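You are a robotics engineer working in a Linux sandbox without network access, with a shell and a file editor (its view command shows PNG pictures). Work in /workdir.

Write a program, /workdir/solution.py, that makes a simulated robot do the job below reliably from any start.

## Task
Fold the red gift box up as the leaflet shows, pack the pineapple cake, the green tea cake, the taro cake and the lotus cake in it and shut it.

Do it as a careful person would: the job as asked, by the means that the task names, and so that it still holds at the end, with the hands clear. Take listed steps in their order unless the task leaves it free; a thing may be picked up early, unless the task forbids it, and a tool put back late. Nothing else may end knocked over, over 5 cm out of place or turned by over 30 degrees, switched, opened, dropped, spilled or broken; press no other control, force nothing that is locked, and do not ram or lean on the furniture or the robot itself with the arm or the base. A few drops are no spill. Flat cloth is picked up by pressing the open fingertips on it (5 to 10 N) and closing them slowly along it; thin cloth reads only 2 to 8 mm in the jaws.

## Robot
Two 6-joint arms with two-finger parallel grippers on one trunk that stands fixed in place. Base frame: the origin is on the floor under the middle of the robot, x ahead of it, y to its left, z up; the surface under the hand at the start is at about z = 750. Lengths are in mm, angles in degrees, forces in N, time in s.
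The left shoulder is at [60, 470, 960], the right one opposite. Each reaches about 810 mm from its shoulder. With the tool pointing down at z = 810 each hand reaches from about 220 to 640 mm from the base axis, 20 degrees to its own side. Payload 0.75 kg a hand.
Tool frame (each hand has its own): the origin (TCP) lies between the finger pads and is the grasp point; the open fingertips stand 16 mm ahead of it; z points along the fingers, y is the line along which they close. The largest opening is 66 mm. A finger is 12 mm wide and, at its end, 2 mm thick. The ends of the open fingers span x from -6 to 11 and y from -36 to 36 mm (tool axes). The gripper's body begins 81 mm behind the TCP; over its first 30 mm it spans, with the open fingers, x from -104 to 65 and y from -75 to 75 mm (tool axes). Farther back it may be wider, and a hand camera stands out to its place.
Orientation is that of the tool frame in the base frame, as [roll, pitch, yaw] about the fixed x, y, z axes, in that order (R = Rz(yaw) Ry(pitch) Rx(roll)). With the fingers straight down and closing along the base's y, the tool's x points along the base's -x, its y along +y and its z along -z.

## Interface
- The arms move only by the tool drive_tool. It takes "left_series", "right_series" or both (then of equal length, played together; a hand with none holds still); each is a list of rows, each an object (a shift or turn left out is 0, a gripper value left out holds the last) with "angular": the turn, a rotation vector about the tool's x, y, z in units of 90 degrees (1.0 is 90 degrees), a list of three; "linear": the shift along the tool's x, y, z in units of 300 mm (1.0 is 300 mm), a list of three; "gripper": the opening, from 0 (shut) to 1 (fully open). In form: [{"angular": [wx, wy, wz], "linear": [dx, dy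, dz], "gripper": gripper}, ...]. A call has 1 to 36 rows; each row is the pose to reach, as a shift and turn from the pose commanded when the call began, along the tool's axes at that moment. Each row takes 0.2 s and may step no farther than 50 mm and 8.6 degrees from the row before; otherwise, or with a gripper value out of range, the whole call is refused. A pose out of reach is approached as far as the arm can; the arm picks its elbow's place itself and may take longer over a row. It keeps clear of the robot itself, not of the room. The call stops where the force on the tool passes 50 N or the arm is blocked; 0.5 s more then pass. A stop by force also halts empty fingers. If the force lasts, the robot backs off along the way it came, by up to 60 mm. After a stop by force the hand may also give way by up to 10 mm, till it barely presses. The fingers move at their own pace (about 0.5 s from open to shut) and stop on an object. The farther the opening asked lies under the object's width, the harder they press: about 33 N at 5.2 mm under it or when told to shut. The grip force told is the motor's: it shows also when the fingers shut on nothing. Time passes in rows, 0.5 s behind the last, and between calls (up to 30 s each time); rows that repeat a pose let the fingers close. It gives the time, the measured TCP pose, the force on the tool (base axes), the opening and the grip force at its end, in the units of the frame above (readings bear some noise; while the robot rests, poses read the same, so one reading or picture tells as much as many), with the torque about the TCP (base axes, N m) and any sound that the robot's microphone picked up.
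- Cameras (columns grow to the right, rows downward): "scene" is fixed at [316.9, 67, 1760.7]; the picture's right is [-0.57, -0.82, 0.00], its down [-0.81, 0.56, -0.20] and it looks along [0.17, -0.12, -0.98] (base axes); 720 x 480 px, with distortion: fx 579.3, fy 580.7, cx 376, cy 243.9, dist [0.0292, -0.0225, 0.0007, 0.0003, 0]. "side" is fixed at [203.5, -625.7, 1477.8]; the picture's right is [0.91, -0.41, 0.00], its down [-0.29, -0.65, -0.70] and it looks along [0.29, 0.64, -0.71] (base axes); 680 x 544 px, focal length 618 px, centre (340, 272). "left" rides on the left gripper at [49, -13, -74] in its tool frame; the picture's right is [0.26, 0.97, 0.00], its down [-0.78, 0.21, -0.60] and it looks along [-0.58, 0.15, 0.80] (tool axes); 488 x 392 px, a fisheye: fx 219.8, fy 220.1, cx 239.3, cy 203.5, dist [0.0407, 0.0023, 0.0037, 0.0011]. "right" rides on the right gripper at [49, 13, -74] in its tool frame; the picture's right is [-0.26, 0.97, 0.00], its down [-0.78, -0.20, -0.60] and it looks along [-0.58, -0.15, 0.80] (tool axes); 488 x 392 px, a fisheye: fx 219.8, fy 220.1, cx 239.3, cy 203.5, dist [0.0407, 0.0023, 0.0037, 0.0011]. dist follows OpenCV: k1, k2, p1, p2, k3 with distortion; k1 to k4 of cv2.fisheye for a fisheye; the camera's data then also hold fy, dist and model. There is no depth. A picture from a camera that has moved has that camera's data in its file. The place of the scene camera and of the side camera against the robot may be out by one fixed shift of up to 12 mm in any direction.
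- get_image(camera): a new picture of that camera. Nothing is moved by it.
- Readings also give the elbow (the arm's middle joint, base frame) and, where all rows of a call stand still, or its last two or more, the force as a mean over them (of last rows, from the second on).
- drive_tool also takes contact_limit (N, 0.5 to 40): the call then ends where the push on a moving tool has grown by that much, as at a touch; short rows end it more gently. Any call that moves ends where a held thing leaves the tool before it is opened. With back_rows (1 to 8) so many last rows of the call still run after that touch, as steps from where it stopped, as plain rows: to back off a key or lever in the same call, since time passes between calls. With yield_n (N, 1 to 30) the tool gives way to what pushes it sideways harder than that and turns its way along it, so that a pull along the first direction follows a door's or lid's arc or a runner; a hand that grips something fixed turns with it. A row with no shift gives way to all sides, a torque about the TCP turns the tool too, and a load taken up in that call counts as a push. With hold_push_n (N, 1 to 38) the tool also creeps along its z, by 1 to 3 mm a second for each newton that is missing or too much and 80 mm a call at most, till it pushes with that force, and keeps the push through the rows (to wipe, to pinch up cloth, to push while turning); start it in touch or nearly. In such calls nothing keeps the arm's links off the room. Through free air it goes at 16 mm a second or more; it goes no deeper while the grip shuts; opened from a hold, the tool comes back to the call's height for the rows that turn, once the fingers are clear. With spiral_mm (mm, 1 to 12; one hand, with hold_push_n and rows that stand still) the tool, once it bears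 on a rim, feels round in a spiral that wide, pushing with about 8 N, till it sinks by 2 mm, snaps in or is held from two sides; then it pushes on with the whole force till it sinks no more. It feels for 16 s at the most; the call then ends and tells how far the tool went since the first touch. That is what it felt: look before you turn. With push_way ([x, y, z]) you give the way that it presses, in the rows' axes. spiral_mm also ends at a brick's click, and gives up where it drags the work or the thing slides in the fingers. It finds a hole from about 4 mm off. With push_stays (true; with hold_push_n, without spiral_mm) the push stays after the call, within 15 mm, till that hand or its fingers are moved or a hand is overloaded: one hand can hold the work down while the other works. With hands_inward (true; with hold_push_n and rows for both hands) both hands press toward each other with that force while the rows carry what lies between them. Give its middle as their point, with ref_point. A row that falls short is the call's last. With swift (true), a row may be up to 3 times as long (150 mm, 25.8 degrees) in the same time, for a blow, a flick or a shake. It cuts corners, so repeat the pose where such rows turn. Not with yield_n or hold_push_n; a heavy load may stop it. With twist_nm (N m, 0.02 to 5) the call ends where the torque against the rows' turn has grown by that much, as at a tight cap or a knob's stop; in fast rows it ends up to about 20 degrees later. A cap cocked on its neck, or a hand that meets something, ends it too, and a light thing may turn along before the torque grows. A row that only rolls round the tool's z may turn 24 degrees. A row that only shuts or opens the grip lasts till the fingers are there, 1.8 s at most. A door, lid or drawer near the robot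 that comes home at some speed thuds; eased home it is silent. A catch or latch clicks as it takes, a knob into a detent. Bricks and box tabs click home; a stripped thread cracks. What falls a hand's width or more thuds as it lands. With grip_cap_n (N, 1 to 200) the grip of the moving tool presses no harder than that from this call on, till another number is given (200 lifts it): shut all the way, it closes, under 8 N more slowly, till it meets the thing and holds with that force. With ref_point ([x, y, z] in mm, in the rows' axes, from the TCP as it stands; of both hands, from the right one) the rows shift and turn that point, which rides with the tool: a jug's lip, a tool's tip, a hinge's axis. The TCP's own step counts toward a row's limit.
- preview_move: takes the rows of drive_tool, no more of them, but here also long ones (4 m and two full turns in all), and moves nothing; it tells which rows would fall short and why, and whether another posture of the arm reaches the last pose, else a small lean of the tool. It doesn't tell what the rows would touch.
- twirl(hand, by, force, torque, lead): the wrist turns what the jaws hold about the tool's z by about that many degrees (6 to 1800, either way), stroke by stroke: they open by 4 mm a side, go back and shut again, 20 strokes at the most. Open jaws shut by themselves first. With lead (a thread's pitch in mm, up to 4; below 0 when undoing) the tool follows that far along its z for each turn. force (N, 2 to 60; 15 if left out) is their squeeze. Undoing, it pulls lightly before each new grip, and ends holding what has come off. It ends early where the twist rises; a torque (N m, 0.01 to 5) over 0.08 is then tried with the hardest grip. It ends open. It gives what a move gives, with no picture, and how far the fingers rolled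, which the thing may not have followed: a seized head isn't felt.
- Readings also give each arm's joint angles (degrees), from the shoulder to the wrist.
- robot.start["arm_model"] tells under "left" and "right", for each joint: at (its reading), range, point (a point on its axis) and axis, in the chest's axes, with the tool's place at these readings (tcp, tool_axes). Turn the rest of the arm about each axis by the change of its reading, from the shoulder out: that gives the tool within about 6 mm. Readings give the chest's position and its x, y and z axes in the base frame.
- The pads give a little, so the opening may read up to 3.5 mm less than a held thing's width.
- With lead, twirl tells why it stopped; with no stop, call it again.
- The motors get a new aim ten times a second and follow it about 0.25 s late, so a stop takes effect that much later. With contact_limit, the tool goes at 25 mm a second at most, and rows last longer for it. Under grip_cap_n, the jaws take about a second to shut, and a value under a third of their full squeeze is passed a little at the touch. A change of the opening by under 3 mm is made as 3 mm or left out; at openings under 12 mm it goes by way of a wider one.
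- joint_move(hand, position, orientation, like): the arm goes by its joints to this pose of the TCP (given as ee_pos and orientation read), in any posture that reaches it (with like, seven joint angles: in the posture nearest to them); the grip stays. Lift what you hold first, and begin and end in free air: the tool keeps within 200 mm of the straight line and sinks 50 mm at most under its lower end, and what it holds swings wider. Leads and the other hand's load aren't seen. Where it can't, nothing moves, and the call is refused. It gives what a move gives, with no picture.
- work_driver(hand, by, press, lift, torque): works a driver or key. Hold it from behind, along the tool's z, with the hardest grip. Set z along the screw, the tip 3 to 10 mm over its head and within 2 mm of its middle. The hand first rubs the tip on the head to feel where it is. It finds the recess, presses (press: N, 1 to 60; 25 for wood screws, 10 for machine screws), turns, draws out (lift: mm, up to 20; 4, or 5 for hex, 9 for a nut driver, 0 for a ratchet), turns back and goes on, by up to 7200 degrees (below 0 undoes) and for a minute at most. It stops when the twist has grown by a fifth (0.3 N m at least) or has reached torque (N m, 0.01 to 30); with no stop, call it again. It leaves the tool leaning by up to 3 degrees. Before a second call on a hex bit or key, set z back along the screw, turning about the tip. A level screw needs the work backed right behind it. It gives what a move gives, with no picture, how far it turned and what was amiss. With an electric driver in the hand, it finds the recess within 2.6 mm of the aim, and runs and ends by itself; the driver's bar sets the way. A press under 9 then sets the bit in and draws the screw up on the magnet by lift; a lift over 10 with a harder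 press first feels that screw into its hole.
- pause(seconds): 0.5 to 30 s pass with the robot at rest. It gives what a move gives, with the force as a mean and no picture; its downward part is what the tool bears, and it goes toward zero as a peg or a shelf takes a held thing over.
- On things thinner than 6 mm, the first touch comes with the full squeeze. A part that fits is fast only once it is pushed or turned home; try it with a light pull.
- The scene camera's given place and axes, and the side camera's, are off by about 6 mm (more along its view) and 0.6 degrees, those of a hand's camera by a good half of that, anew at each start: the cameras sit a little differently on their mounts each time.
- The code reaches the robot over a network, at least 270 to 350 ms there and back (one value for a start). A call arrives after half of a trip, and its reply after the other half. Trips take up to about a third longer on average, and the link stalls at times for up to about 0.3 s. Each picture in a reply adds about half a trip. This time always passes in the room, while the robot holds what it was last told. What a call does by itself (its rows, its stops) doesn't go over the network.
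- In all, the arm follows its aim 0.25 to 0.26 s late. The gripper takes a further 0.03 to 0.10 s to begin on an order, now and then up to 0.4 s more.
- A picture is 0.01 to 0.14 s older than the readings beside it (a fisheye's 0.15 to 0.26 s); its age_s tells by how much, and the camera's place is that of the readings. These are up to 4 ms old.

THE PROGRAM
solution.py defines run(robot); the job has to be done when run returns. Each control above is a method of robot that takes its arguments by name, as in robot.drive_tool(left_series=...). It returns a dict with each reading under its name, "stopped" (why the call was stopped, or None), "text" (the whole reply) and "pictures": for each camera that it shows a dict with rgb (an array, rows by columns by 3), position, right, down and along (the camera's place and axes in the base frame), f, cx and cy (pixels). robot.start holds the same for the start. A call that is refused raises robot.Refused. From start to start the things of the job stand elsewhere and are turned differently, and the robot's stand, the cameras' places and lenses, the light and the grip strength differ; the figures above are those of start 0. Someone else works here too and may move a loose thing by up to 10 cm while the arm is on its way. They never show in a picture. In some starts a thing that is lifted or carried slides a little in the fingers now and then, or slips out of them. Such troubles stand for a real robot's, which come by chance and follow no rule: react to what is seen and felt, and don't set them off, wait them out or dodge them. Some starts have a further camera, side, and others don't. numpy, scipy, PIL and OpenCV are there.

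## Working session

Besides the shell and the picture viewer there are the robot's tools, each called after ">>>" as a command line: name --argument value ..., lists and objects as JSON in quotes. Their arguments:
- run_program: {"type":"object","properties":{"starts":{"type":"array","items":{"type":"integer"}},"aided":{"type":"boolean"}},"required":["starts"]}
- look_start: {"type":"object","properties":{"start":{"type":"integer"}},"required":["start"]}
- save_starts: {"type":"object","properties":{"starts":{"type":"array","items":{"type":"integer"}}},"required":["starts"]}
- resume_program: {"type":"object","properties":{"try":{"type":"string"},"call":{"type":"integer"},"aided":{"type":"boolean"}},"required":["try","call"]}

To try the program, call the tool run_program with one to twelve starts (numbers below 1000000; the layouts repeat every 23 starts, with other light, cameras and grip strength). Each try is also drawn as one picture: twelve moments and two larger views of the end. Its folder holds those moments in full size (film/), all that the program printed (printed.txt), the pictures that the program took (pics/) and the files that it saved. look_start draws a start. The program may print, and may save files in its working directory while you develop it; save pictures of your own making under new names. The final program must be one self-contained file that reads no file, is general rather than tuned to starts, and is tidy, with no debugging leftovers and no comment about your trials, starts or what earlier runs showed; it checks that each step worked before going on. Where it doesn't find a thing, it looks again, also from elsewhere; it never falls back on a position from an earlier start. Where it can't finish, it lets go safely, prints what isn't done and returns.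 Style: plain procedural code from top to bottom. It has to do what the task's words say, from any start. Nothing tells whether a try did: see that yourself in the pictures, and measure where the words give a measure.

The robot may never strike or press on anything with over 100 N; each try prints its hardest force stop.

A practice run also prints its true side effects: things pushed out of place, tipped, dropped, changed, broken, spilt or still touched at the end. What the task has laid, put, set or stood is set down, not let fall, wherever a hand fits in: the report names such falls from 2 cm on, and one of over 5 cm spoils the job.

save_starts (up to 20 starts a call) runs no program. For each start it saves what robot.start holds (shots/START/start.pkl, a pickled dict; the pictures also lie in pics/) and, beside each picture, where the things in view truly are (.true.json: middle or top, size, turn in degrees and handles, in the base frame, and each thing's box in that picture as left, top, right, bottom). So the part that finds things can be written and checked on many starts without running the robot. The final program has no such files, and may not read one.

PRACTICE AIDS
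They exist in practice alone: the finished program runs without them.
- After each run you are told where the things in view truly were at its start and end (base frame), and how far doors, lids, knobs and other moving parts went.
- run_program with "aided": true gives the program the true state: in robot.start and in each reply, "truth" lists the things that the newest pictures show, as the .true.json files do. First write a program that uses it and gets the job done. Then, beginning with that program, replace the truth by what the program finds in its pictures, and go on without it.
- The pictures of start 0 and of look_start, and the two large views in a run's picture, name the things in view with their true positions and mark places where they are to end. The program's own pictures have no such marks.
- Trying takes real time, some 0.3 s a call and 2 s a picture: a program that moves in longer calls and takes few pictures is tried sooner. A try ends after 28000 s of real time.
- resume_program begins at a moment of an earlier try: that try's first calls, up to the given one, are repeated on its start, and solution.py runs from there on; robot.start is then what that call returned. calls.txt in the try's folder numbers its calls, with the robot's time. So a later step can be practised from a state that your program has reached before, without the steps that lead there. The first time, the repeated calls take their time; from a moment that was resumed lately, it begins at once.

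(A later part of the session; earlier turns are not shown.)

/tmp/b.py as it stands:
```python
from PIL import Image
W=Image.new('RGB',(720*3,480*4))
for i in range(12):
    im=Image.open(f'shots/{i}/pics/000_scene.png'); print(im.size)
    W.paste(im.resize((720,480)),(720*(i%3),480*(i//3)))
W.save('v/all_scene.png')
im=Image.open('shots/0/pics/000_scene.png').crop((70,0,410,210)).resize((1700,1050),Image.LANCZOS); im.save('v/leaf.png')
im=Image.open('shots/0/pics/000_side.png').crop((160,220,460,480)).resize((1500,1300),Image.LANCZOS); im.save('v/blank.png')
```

View /workdir/v/m.png

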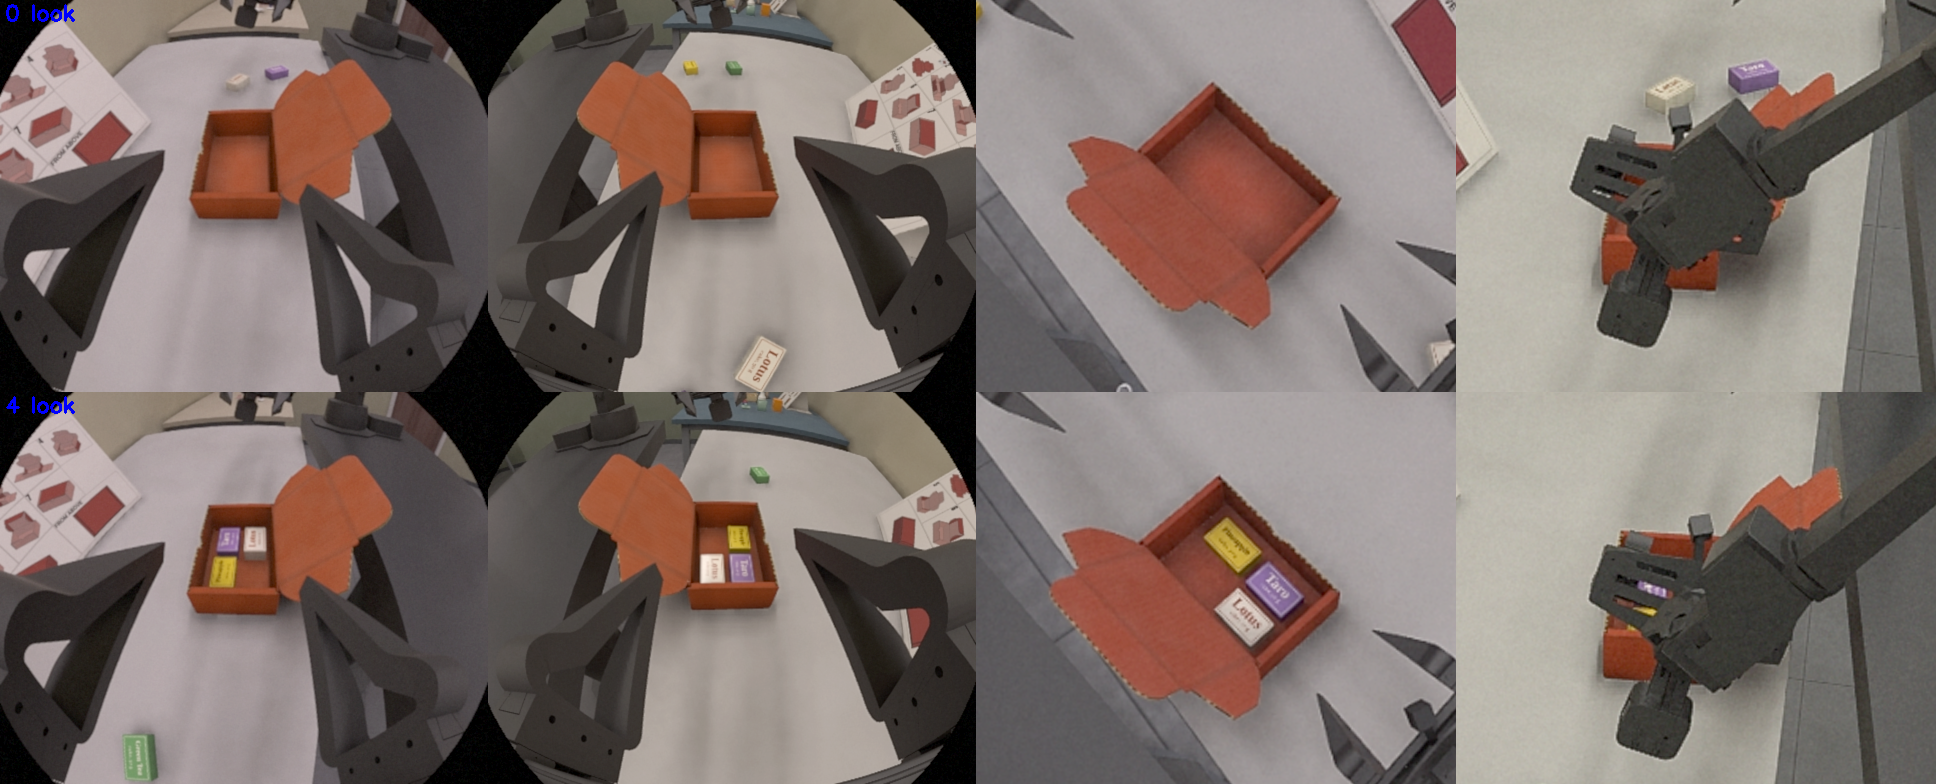

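```bash
cd /workdir; wc -l dev/*.py
```

```text
   37 dev/an1.py
   36 dev/an2.py
   24 dev/an3.py
   26 dev/an4.py
   22 dev/an5.py
  122 dev/b.py
  136 dev/c.py
   22 dev/common.py
   96 dev/dbg.py
   36 dev/e1.py
   14 dev/e10.py
   19 dev/e11.py
   19 dev/e11_side_ok.py
   12 dev/e12.py
    5 dev/e13.py
   19 dev/e2.py
   23 dev/e3.py
   16 dev/e4.py
   19 dev/e5.py
   23 dev/e6.py
   17 dev/e7.py
    7 dev/e8.py
   11 dev/e9.py
    6 dev/ed.py
   43 dev/geo.py
  117 dev/k.py
  200 dev/m.py
   42 dev/mock.py
   14 dev/mont.py
  205 dev/p.py
  249 dev/s.py
  104 dev/t.py
   83 dev/v.py
  151 dev/z.py
 1975 total
```

```bash
cd /workdir/dev; cat k.py b.py m.py
```

```text
import contextlib
import itertools
import re

import numpy as np
import cv2
from scipy.optimize import least_squares
from scipy.spatial.transform import Rotation as Rot

HANDS = ("left", "right")
SIDE = {"left": 1.0, "right": -1.0}
UPPER, FORE, WRIST = np.hypot(60.0, 300.0), 300.0, 199.7
BEND = np.arctan2(60.0, 300.0)


def unit(v):
    v = np.asarray(v, float)
    return v / np.linalg.norm(v)


def turn(axis, angle):
    """Homogeneous turn by angle (radians) about axis 0, 1 or 2."""
    i, j = (axis + 1) % 3, (axis + 2) % 3
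    T = np.eye(4)
    T[i, i] = T[j, j] = np.cos(angle)
    T[j, i] = np.sin(angle)
    T[i, j] = -T[j, i]
    return T


def shift(x, y, z):
    T = np.eye(4)
    T[:3, 3] = x, y, z
    return T


def pose(R, p):
    T = np.eye(4)
    T[:3, :3], T[:3, 3] = R, p
    return T


def twist(v):
    return pose(cv2.Rodrigues(np.array(v[3:6], float))[0], v[:3])


def untwist(T):
    return np.r_[T[:3, 3], Rot.from_matrix(T[:3, :3]).as_rotvec()]


def inv(T):
    return pose(T[:3, :3].T, -T[:3, :3].T @ T[:3, 3])


def apply(T, P):
    return np.asarray(P, float) @ T[:3, :3].T + T[:3, 3]


def links(hand, q):
    """Frames after each of the six joints, then the tool frame."""
    s = SIDE[hand]
    out = [shift(60, 470 * s, 959.9) @ turn(2, -s * q[0])]
    out.append(out[-1] @ turn(1, q[1]))
    out.append(out[-1] @ shift(60, 0, 300) @ turn(1, q[2]))
    out.append(out[-1] @ turn(2, -s * q[3]))
    out.append(out[-1] @ shift(0, 0, FORE) @ turn(1, q[4]))
    out.append(out[-1] @ turn(2, -s * q[5]))
    out.append(out[-1] @ shift(0, 0, WRIST))
    return out


def solve_joints(hand, T):
    """Joint angles for a tool pose, elbow up and wrist bent down; None if out of reach."""
    s = SIDE[hand]
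    w = apply(T, [0, 0, -WRIST]) - [60, 470 * s, 959.9]
    d = np.linalg.norm(w)
    if d > UPPER + FORE - 0.5:
        return None
    q0 = -s * np.arctan2(w[1], w[0])
    q1 = np.arctan2(np.hypot(w[0], w[1]), w[2]) - np.arccos((UPPER ** 2 + d * d - FORE ** 2) / (2 * UPPER * d)) - BEND
    q2 = np.arccos((d * d - UPPER ** 2 - FORE ** 2) / (2 * UPPER * FORE)) + BEND
    M = (turn(2, -s * q0) @ turn(1, q1 + q2))[:3, :3].T @ T[:3, :3]
    return np.array([q0, q1, q2, -s * np.arctan2(M[1, 2], M[0, 2]), np.arccos(np.clip(M[2, 2], -1, 1)),
                     -s * np.arctan2(M[2, 1], -M[2, 0])])


def read_pose(reply, hand):
    return pose(Rot.from_euler("xyz", reply[hand + "_orientation"], degrees=True).as_matrix(), reply[hand + "_ee_pos"])


def read_joints(reply, hand):
    return np.radians(np.delete(reply[hand + "_joint angles"], 2))


def camera_pose(pic):
    R = Rot.from_matrix(np.c_[pic["right"], pic["down"], pic["along"]]).as_matrix()
    return pose(R, pic["position"])


def project(pic, P):
    """Pixels of points given in the camera's own axes."""
    x, y, z = P[..., 0], P[..., 1], P[..., 2]
    k = pic.get("dist")
    if pic.get("model") == "fisheye":
        r = np.hypot(x, y) + 1e-9
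        t = np.arctan2(r, z)
        g = t * np.polyval([k[3], k[2], k[1], k[0], 1], t * t) / r
        a, b = x * g, y * g
    else:
        z = np.maximum(z, 1.0)
        a, b = x / z, y / z
        if k is not None:
            r2 = np.minimum(a * a + b * b, 1.5)
            g = np.polyval([k[4], k[1], k[0], 1], r2)
            a, b = (a * g + 2 * k[2] * a * b + k[3] * (r2 + 2 * a * a),
                    b * g + k[2] * (r2 + 2 * b * b) + 2 * k[3] * a * b)
    return np.stack([pic["cx"] + pic["f"] * a, pic["cy"] + pic.get("fy", pic["f"]) * b], -1)


# ---------------------------------------------------------------- the box

def mirrored(half):
    return half + [(-u, v) for u, v in half[::-1]]


def make_panels():
    """name -> (parent, axis of the crease, its sense, its place, outline in the flat blank)."""
    notch = [(11 * np.sin(a), -107 + 11 * np.cos(a)) for a in np.radians([10, 30, 50, 70, 90])]
    panels = {
        "floor": (None, 0, 0, 0, mirrored([(88.3, -54), (88.3, 54)])),
        "front": ("floor", 0, -1, -54, mirrored(notch + [(85, -107), (85, -54)])),
        "back": ("floor", 0, 1, 54, mirrored([(85, 54), (85, 107)])),
        "lid": ("back", 0, 1, 107, mirrored([(77, 107), (77, 211.4)])),
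        "tuck": ("lid", 0, 1, 211.4, mirrored([(72, 211.4), (72, 238), (69.7, 246), (65, 252.5), (58, 256.7), (50, 258)])),
    }
    ear = [(85, 56), (131, 57), (135, 61), (135, 88.5), (110, 103), (85, 104.5)]
    wing = [(77, 108.5), (89, 113), (99, 121), (110, 135), (120.5, 154), (120.5, 189.5), (77, 204.5)]
    for s, n in ((1, "+"), (-1, "-")):
        for name, parent, at, outline in (
                ("outer", "floor", 88.3, [(88.3, -55), (142, -55), (142, 55), (88.3, 55)]),
                ("top", "outer" + n, 141.3, [(141.3, -51), (148.1, -51), (148.1, 51), (141.3, 51)]),
                ("inner", "top" + n, 148.1, [(148.1, -51), (199.3, -48), (199.3, 48), (148.1, 51)]),
                ("fear", "front", 85, [(u, -v) for u, v in ear[::-1]]),
                ("bear", "back", 85, ear),
                ("wing", "lid", 77, wing)):
            panels[name + n] = (parent, 1, -s, s * at, [(s * u, v) for u, v in outline[::s]])
    return panels


PANELS = make_panels()
CARD = 3.0


def panel_frames(folds):
    """Where each panel of the flat blank lies in the box's frame, for fold angles in degrees."""
    frames = {}
    for name, (parent, axis, sense, at, _) in PANELS.items():
        if parent is None:
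            frames[name] = np.eye(4)
            continue
        p = np.array([at * axis, at * (1 - axis), CARD / 2])
        frames[name] = frames[parent] @ shift(*p) @ turn(axis, sense * np.radians(folds.get(name, 0))) @ shift(*-p)
    return frames


def make_rims():
    """name -> points along the panel's outline and the outward direction at each."""
    rims = {}
    for name, panel in PANELS.items():
        corners = np.array(panel[4], float)
        points, normals, dense = [], [], []
        for a, b in zip(corners, np.roll(corners, -1, 0)):
            n = max(1, int(np.linalg.norm(b - a) / 5))
            d = unit(b - a)
            points += [np.r_[a + (b - a) * (i + 0.5) / n, 0] for i in range(n)]
            dense += [np.r_[a + (b - a) * i / n, 0] for i in range(n)]
            normals += [[d[1], -d[0], 0]] * n
        rims[name] = np.array(points), np.array(normals), np.array(dense)
    return rims


RIMS = make_rims()


def silhouette(pic, view, folds):
    """Rim points of the model that lie on its outline in the picture: panel, point, pixel, outward direction."""
    frames = panel_frames(folds)
    h, w = pic["rgb"].shape[:2]
    mask = np.zeros((h, w), np.uint8)
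    names, points, pixels, normals = [], [], [], []
    for name, (P, N, dense) in RIMS.items():
        T = view @ frames[name]
        for z in (0, CARD / 2, CARD):
            cv2.fillPoly(mask, [np.round(project(pic, apply(T, dense + [0, 0, z])) * 8).astype(np.int32)], 1, shift=3)
        low, high = project(pic, apply(T, P)), project(pic, apply(T, P + [0, 0, CARD]))
        along = project(pic, apply(T, P + np.cross([0, 0, 1], N))) - low
        n = np.c_[along[:, 1], -along[:, 0]] / (np.linalg.norm(along, axis=1)[:, None] + 1e-9)
        n *= np.sign(np.sum(n * (project(pic, apply(T, P + N)) - low), 1))[:, None]
        upper = np.sum((high - low) * n, 1) > 0
        names += [name] * len(P)
        points.append(P + np.outer(upper, [0, 0, CARD]))
        pixels.append(np.where(upper[:, None], high, low))
        normals.append(n)
    names, points, pixels, normals = np.array(names), np.vstack(points), np.vstack(pixels), np.vstack(normals)
    keep = np.all((pixels > 6) & (pixels < [w - 7, h - 7]), 1)
    for step in (2, 4):
        at = np.clip(np.round(pixels + step * normals).astype(int), 0, [w - 1, h - 1])
        keep &= mask[at[:, 1], at[:, 0]] == 0
    return names[keep], points[keep], pixels[keep], normals[keep], mask


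def redness(pic):
    """How much of each pixel is red card (0 to 1), and its brightness against the table's."""
    if "red" not in pic:
        rgb = cv2.GaussianBlur(pic["rgb"].astype(np.float32), (0, 0), 0.7)
        low = rgb.min(2)
        pale = rgb[(low > 0.55 * rgb.max(2)) & (low > 0.7 * np.percentile(low, 98))]
        rgb /= np.median(pale, 0) if len(pale) > 50 else 160.0
        rest = np.maximum(rgb[..., 1], 0.5 * (rgb[..., 1] + rgb[..., 2]))
        pic["even"] = rgb
        pic["red"] = (rgb[..., 0] - rest) / (rgb[..., 0] + rest + 0.15)
    return pic["red"], pic["even"]


def find_edges(pic, pixels, normals, reach):
    """For each outline point, how far outward the card really ends; NaN where that isn't seen."""
    red, even = redness(pic)
    steps = np.arange(-reach - 3, reach + 3.01, 0.5)
    at = (pixels[:, None] + steps[None, :, None] * normals[:, None]).astype(np.float32)
    r = cv2.remap(red, at[..., 0], at[..., 1], cv2.INTER_LINEAR)
    g = cv2.remap(even[..., 1], at[..., 0], at[..., 1], cv2.INTER_LINEAR)
    slope = g[:, 7:-5] - g[:, 5:-7]
    good = (r[:, 1:-11] > 0.2) & (r[:, 11:-1] < 0.14) & (g[:, 11:-1] > 0.55) & (slope > 0.04)
    good &= (slope >= g[:, 8:-4] - g[:, 6:-6]) & (slope >= g[:, 6:-6] - g[:, 4:-8])
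    best = np.argmin(np.where(good, np.abs(steps[6:-6]) - 10 * slope, 1e3), 1)
    rows = np.arange(len(pixels))
    a, b, c = (g[rows, best + 7 + k] - g[rows, best + 5 + k] for k in (-1, 0, 1))
    fine = 0.25 * (a - c) / np.minimum(a - 2 * b + c, -1e-6)
    return np.where(good[rows, best], steps[6:-6][best] + np.clip(fine, -0.5, 0.5), np.nan)


# ---------------------------------------------------------------- moving the arms

TIP = shift(2.5, 0, 16)
MASSES = [(1, 0.79, [20, 0, 226]), (2, 0.32, [0, 0, 106]), (3, 0.41, [0, 0, 251]), (4, 0.12, [0, 0, 47]),
          (5, 0.85, [-17, 0, 109])]
STIFFNESS = np.array([75.0, 340.0, 270.0, 70.0, 90.0, 15.0])
SAG = np.radians([0, 0.145, 0.09, 0.4, 0.3, 0])
DRAG = np.radians([0.16, 0.33, 0.42, 0.2, 0.2, 0.25])
DRAG_BY_LOAD = np.radians([0, 0.058, 0, 0, 0, 0])
HOME = np.radians([10, -5, 95, 0, 80, 0])
LOWEST = np.radians([-100, -95, 16, -160, 14, -165])
HIGHEST = np.radians([120, 67, 170, 160, 120, 165])

STATE = {}
ARM = {}


class Trouble(Exception):
    """A step could not be done."""


def jacobian(hand, q, point=None, frames=None):
    """Shift (mm) and turn of a point on the arm for each radian of each joint."""
    frames = frames or links(hand, q)
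    point = (frames[6] @ TIP)[:3, 3] if point is None else point
    axes = np.array([frames[i][:3, 1] if i in (1, 2, 4) else -SIDE[hand] * frames[i][:3, 2] for i in range(6)])
    return np.c_[np.cross(axes, point - np.array([F[:3, 3] for F in frames[:6]])), axes].T


def weight_torque(hand, q):
    frames = links(hand, q)
    return sum(-9.81e-3 * mass * jacobian(hand, q, apply(frames[k], at), frames)[2] * (np.arange(6) <= k)
               for k, mass, at in MASSES)


def tip_pose(hand, q=None):
    """Where the fingertips truly are."""
    arm = ARM[hand]
    return arm["base"] @ links(hand, (arm["q"] if q is None else q) + arm["offsets"])[6] @ TIP


def joints_for(hand, T):
    q = solve_joints(hand, inv(ARM[hand]["base"]) @ T @ inv(TIP))
    if q is None or np.any(q < LOWEST) or np.any(q > HIGHEST):
        raise Trouble("a place is out of the %s hand's reach %s" % (hand, q is not None and np.degrees(q)))
    return q - ARM[hand]["offsets"]


def note(reply):
    STATE["reply"] = reply
    for hand in HANDS:
        q = read_joints(reply, hand)
        miss = read_pose(reply, hand)[:3, 3] - links(hand, q)[6][:3, 3]
        J = jacobian(hand, q)[:3]
        ARM[hand]["q"] = q + J.T @ np.linalg.solve(J @ J.T + 1e4 * np.eye(3), miss)
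    return reply


def jump(hand, q):
    """Go to a posture by the joints. This also makes the commanded pose known again."""
    T = links(hand, q)[6]
    note(STATE["robot"].joint_move(hand=hand, position=T[:3, 3].tolist(),
                                   orientation=Rot.from_matrix(T[:3, :3]).as_euler("xyz", degrees=True).tolist()))
    ARM[hand].update(command=T, wanted=q, aim=tip_pose(hand, q), lean=np.zeros(6), trim=np.zeros(6), force=np.zeros(3),
                     guessed=False)


def command_for(hand, T, force):
    """The pose to command so that the soft arm, with its sag and friction, gets to T and pushes there."""
    arm = ARM[hand]
    q = joints_for(hand, T)
    load = weight_torque(hand, q)
    arm["lean"] = np.clip(arm["lean"] + (q - arm["wanted"]) / np.radians(0.1), -1, 1)
    arm.update(wanted=q, aim=T, force=force)
    push = jacobian(hand, q)[:3].T @ force / 1000 / STIFFNESS
    return links(hand, q - SAG * load + arm["lean"] * (DRAG + DRAG_BY_LOAD * np.abs(load)) + push + arm["trim"])[6]


def blend(A, B, t):
    step = untwist(inv(A) @ B)
    return A @ twist(step * t)


def send(commands, **options):
    """Play lists of (commanded pose, opening), one list a hand. Card that gives way in the jaws doesn't end them."""
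    count = max(len(rows) for rows in commands.values())
    queue = [{hand: rows[min(i, len(rows) - 1)] for hand, rows in commands.items()} for i in range(count)]
    while queue:
        part, series = [], {hand + "_series": [] for hand in queue[0]}
        last = {hand: ARM[hand]["command"] for hand in queue[0]}
        while queue and len(part) < 36:
            steps = [untwist(inv(last[hand]) @ queue[0][hand][0]) for hand in last]
            n = 1 + int(max(max(np.linalg.norm(v[:3]) / 45, np.linalg.norm(v[3:]) / np.radians(8)) for v in steps))
            row = {hand: (blend(last[hand], T, 1 / n), grip) for hand, (T, grip) in queue[0].items()}
            ways = {hand: untwist(inv(ARM[hand]["command"]) @ row[hand][0]) / np.repeat([300, np.pi / 2], 3) for hand in last}
            if max(np.linalg.norm(v.reshape(2, 3), axis=1).max() for v in ways.values()) > 0.97:
                break
            for hand, v in ways.items():
                series[hand + "_series"].append({"linear": v[:3].tolist(), "angular": v[3:].tolist(), "gripper": float(row[hand][1] / 66)})
                last[hand] = row[hand][0]
            part.append(row)
            queue = queue[n == 1:]
        reply = note(STATE["robot"].drive_tool(**series, **options))
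        STATE["heard"] += [line for line in reply["text"].splitlines() if "click" in line]
        for hand in last:
            ARM[hand]["command"], ARM[hand]["grip"] = part[-1][hand]
        if reply["stopped"]:
            held = {hand: (arm["command"], arm["grip"]) for hand, arm in ARM.items()}
            for hand, arm in ARM.items():
                arm.update(command=links(hand, arm["q"] - SAG * weight_torque(hand, arm["q"]))[6], guessed=True)
            slip = re.search(r"row (\d+).*held thing left", reply["stopped"])
            if STATE["carrying"] or not slip:
                raise Trouble(reply["stopped"])
            queue = [{**held, **row} for row in part[int(slip[1]) - 1:] + queue]


def route(hand, poses, speed=100, grip=None, force=(0, 0, 0)):
    """Commands along straight lines through the given fingertip poses, at a speed in mm/s."""
    arm = ARM[hand]
    poses = [arm["aim"]] + list(poses)
    steps = [untwist(inv(A) @ B) for A, B in zip(poses, poses[1:])]
    ends = np.cumsum([max(np.linalg.norm(v[:3]), 120 * np.linalg.norm(v[3:]), 1e-6) for v in steps])
    n = max(2, int(np.ceil(ends[-1] / (0.2 * speed))))
    marks = np.linspace(0, ends[-1], n + 1)[1:]
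    if ends[-1] / n > 5:
        marks = np.r_[marks[:-1], ends[-1] - np.array([0.35, 0.08, 0]) * ends[-1] / n]
    before, rows = arm["force"], []
    for k, t in enumerate(np.interp(marks, np.r_[0, ends], np.arange(len(poses)))):
        i = min(int(t), len(steps) - 1)
        push = before + (np.asarray(force) - before) * min(1, (k + 1) / 2)
        rows.append((command_for(hand, blend(poses[i], poses[i + 1], t - i), push), arm["grip"] if grip is None else grip))
    return rows


def move(hand, *poses, speed=100, grip=None, force=(0, 0, 0), **options):
    send({hand: route(hand, poses or [ARM[hand]["aim"]], speed, grip, force)}, **options)


def settle(hand, within=1.0):
    """In free air, work off what friction has left between the fingertips and their aim."""
    arm = ARM[hand]
    for _ in range(3):
        if np.linalg.norm(tip_pose(hand)[:3, 3] - arm["aim"][:3, 3]) < within:
            break
        miss = arm["wanted"] - arm["q"]
        off = np.abs(miss) * np.linalg.norm(jacobian(hand, arm["q"])[:3], axis=0) > 0.4 * within
        behind = off & (miss * arm["lean"] > 0) & (np.abs(arm["lean"]) > 0.9)
        arm["trim"] = np.clip(arm["trim"] + np.where(behind, miss, 0), -0.01, 0.01)
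        arm["lean"] = np.where(off, np.sign(miss), arm["lean"])
        move(hand)


def swing(hand, q, grip=None):
    """Commands that take the arm to a posture by its joints."""
    start = ARM[hand]["wanted"]
    n = 1 + int(np.max(np.abs(q - start)) / np.radians(5))
    ARM[hand]["trim"] = np.zeros(6)
    return route(hand, [tip_pose(hand, start + (q - start) * (i + 1) / n) for i in range(n)], 170, grip)


def straight(hand, T):
    """Poses on the straight line to T, turned the way round that the wrist can go."""
    ends = ARM[hand]["aim"][:3, 3], T[:3, 3]
    postures = np.linspace(ARM[hand]["wanted"], joints_for(hand, T), 9)
    return [pose(tip_pose(hand, q)[:3, :3], p) for q, p in zip(postures, np.linspace(*ends, 9))]


def recover():
    """Let go, draw both hands back from whatever they touch, and take up the home posture."""
    for hand in HANDS:
        ARM[hand].update(wanted=ARM[hand]["q"], aim=tip_pose(hand), force=np.zeros(3))
    if STATE["carrying"]:
        (hand, T), STATE["carrying"] = STATE["carrying"], None
        with contextlib.suppress(Trouble, STATE["robot"].Refused):
            if STATE["reply"][hand + "_grip_width"] > 15:
                move(hand, shift(0, 0, 75 + (T - tip_pose(hand))[2, 3]) @ tip_pose(hand))
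                move(hand, *straight(hand, shift(0, 0, 75) @ T), T)
    for back in (0, 70):
        for hand in HANDS:
            with contextlib.suppress(Trouble, STATE["robot"].Refused):
                T = ARM[hand]["aim"]
                if T[2, 3] < 960:
                    move(hand, shift(0, 0, 2 + back / 3) @ T @ shift(0, 0, -back), grip=max(ARM[hand]["grip"], 62))
    for hand in HANDS:
        jump(hand, HOME)
    send({hand: swing(hand, HOME, 66) for hand in HANDS}, grip_cap_n=200)


def begin(robot):
    STATE.update(robot=robot, heard=[], fixed={}, views=[], folds={}, cakes={}, carrying=None)
    for hand in HANDS:
        mount = inv(read_pose(robot.start, hand) @ TIP) @ camera_pose(robot.start["pictures"][hand])
        ARM[hand] = dict(base=np.eye(4), offsets=np.zeros(6), given_mount=mount, mount=mount, grip=66.0)
    for name in ("scene", "side"):
        if name in robot.start["pictures"]:
            STATE["fixed"][name] = camera_pose(robot.start["pictures"][name])
    for hand in HANDS:
        jump(hand, HOME)
```

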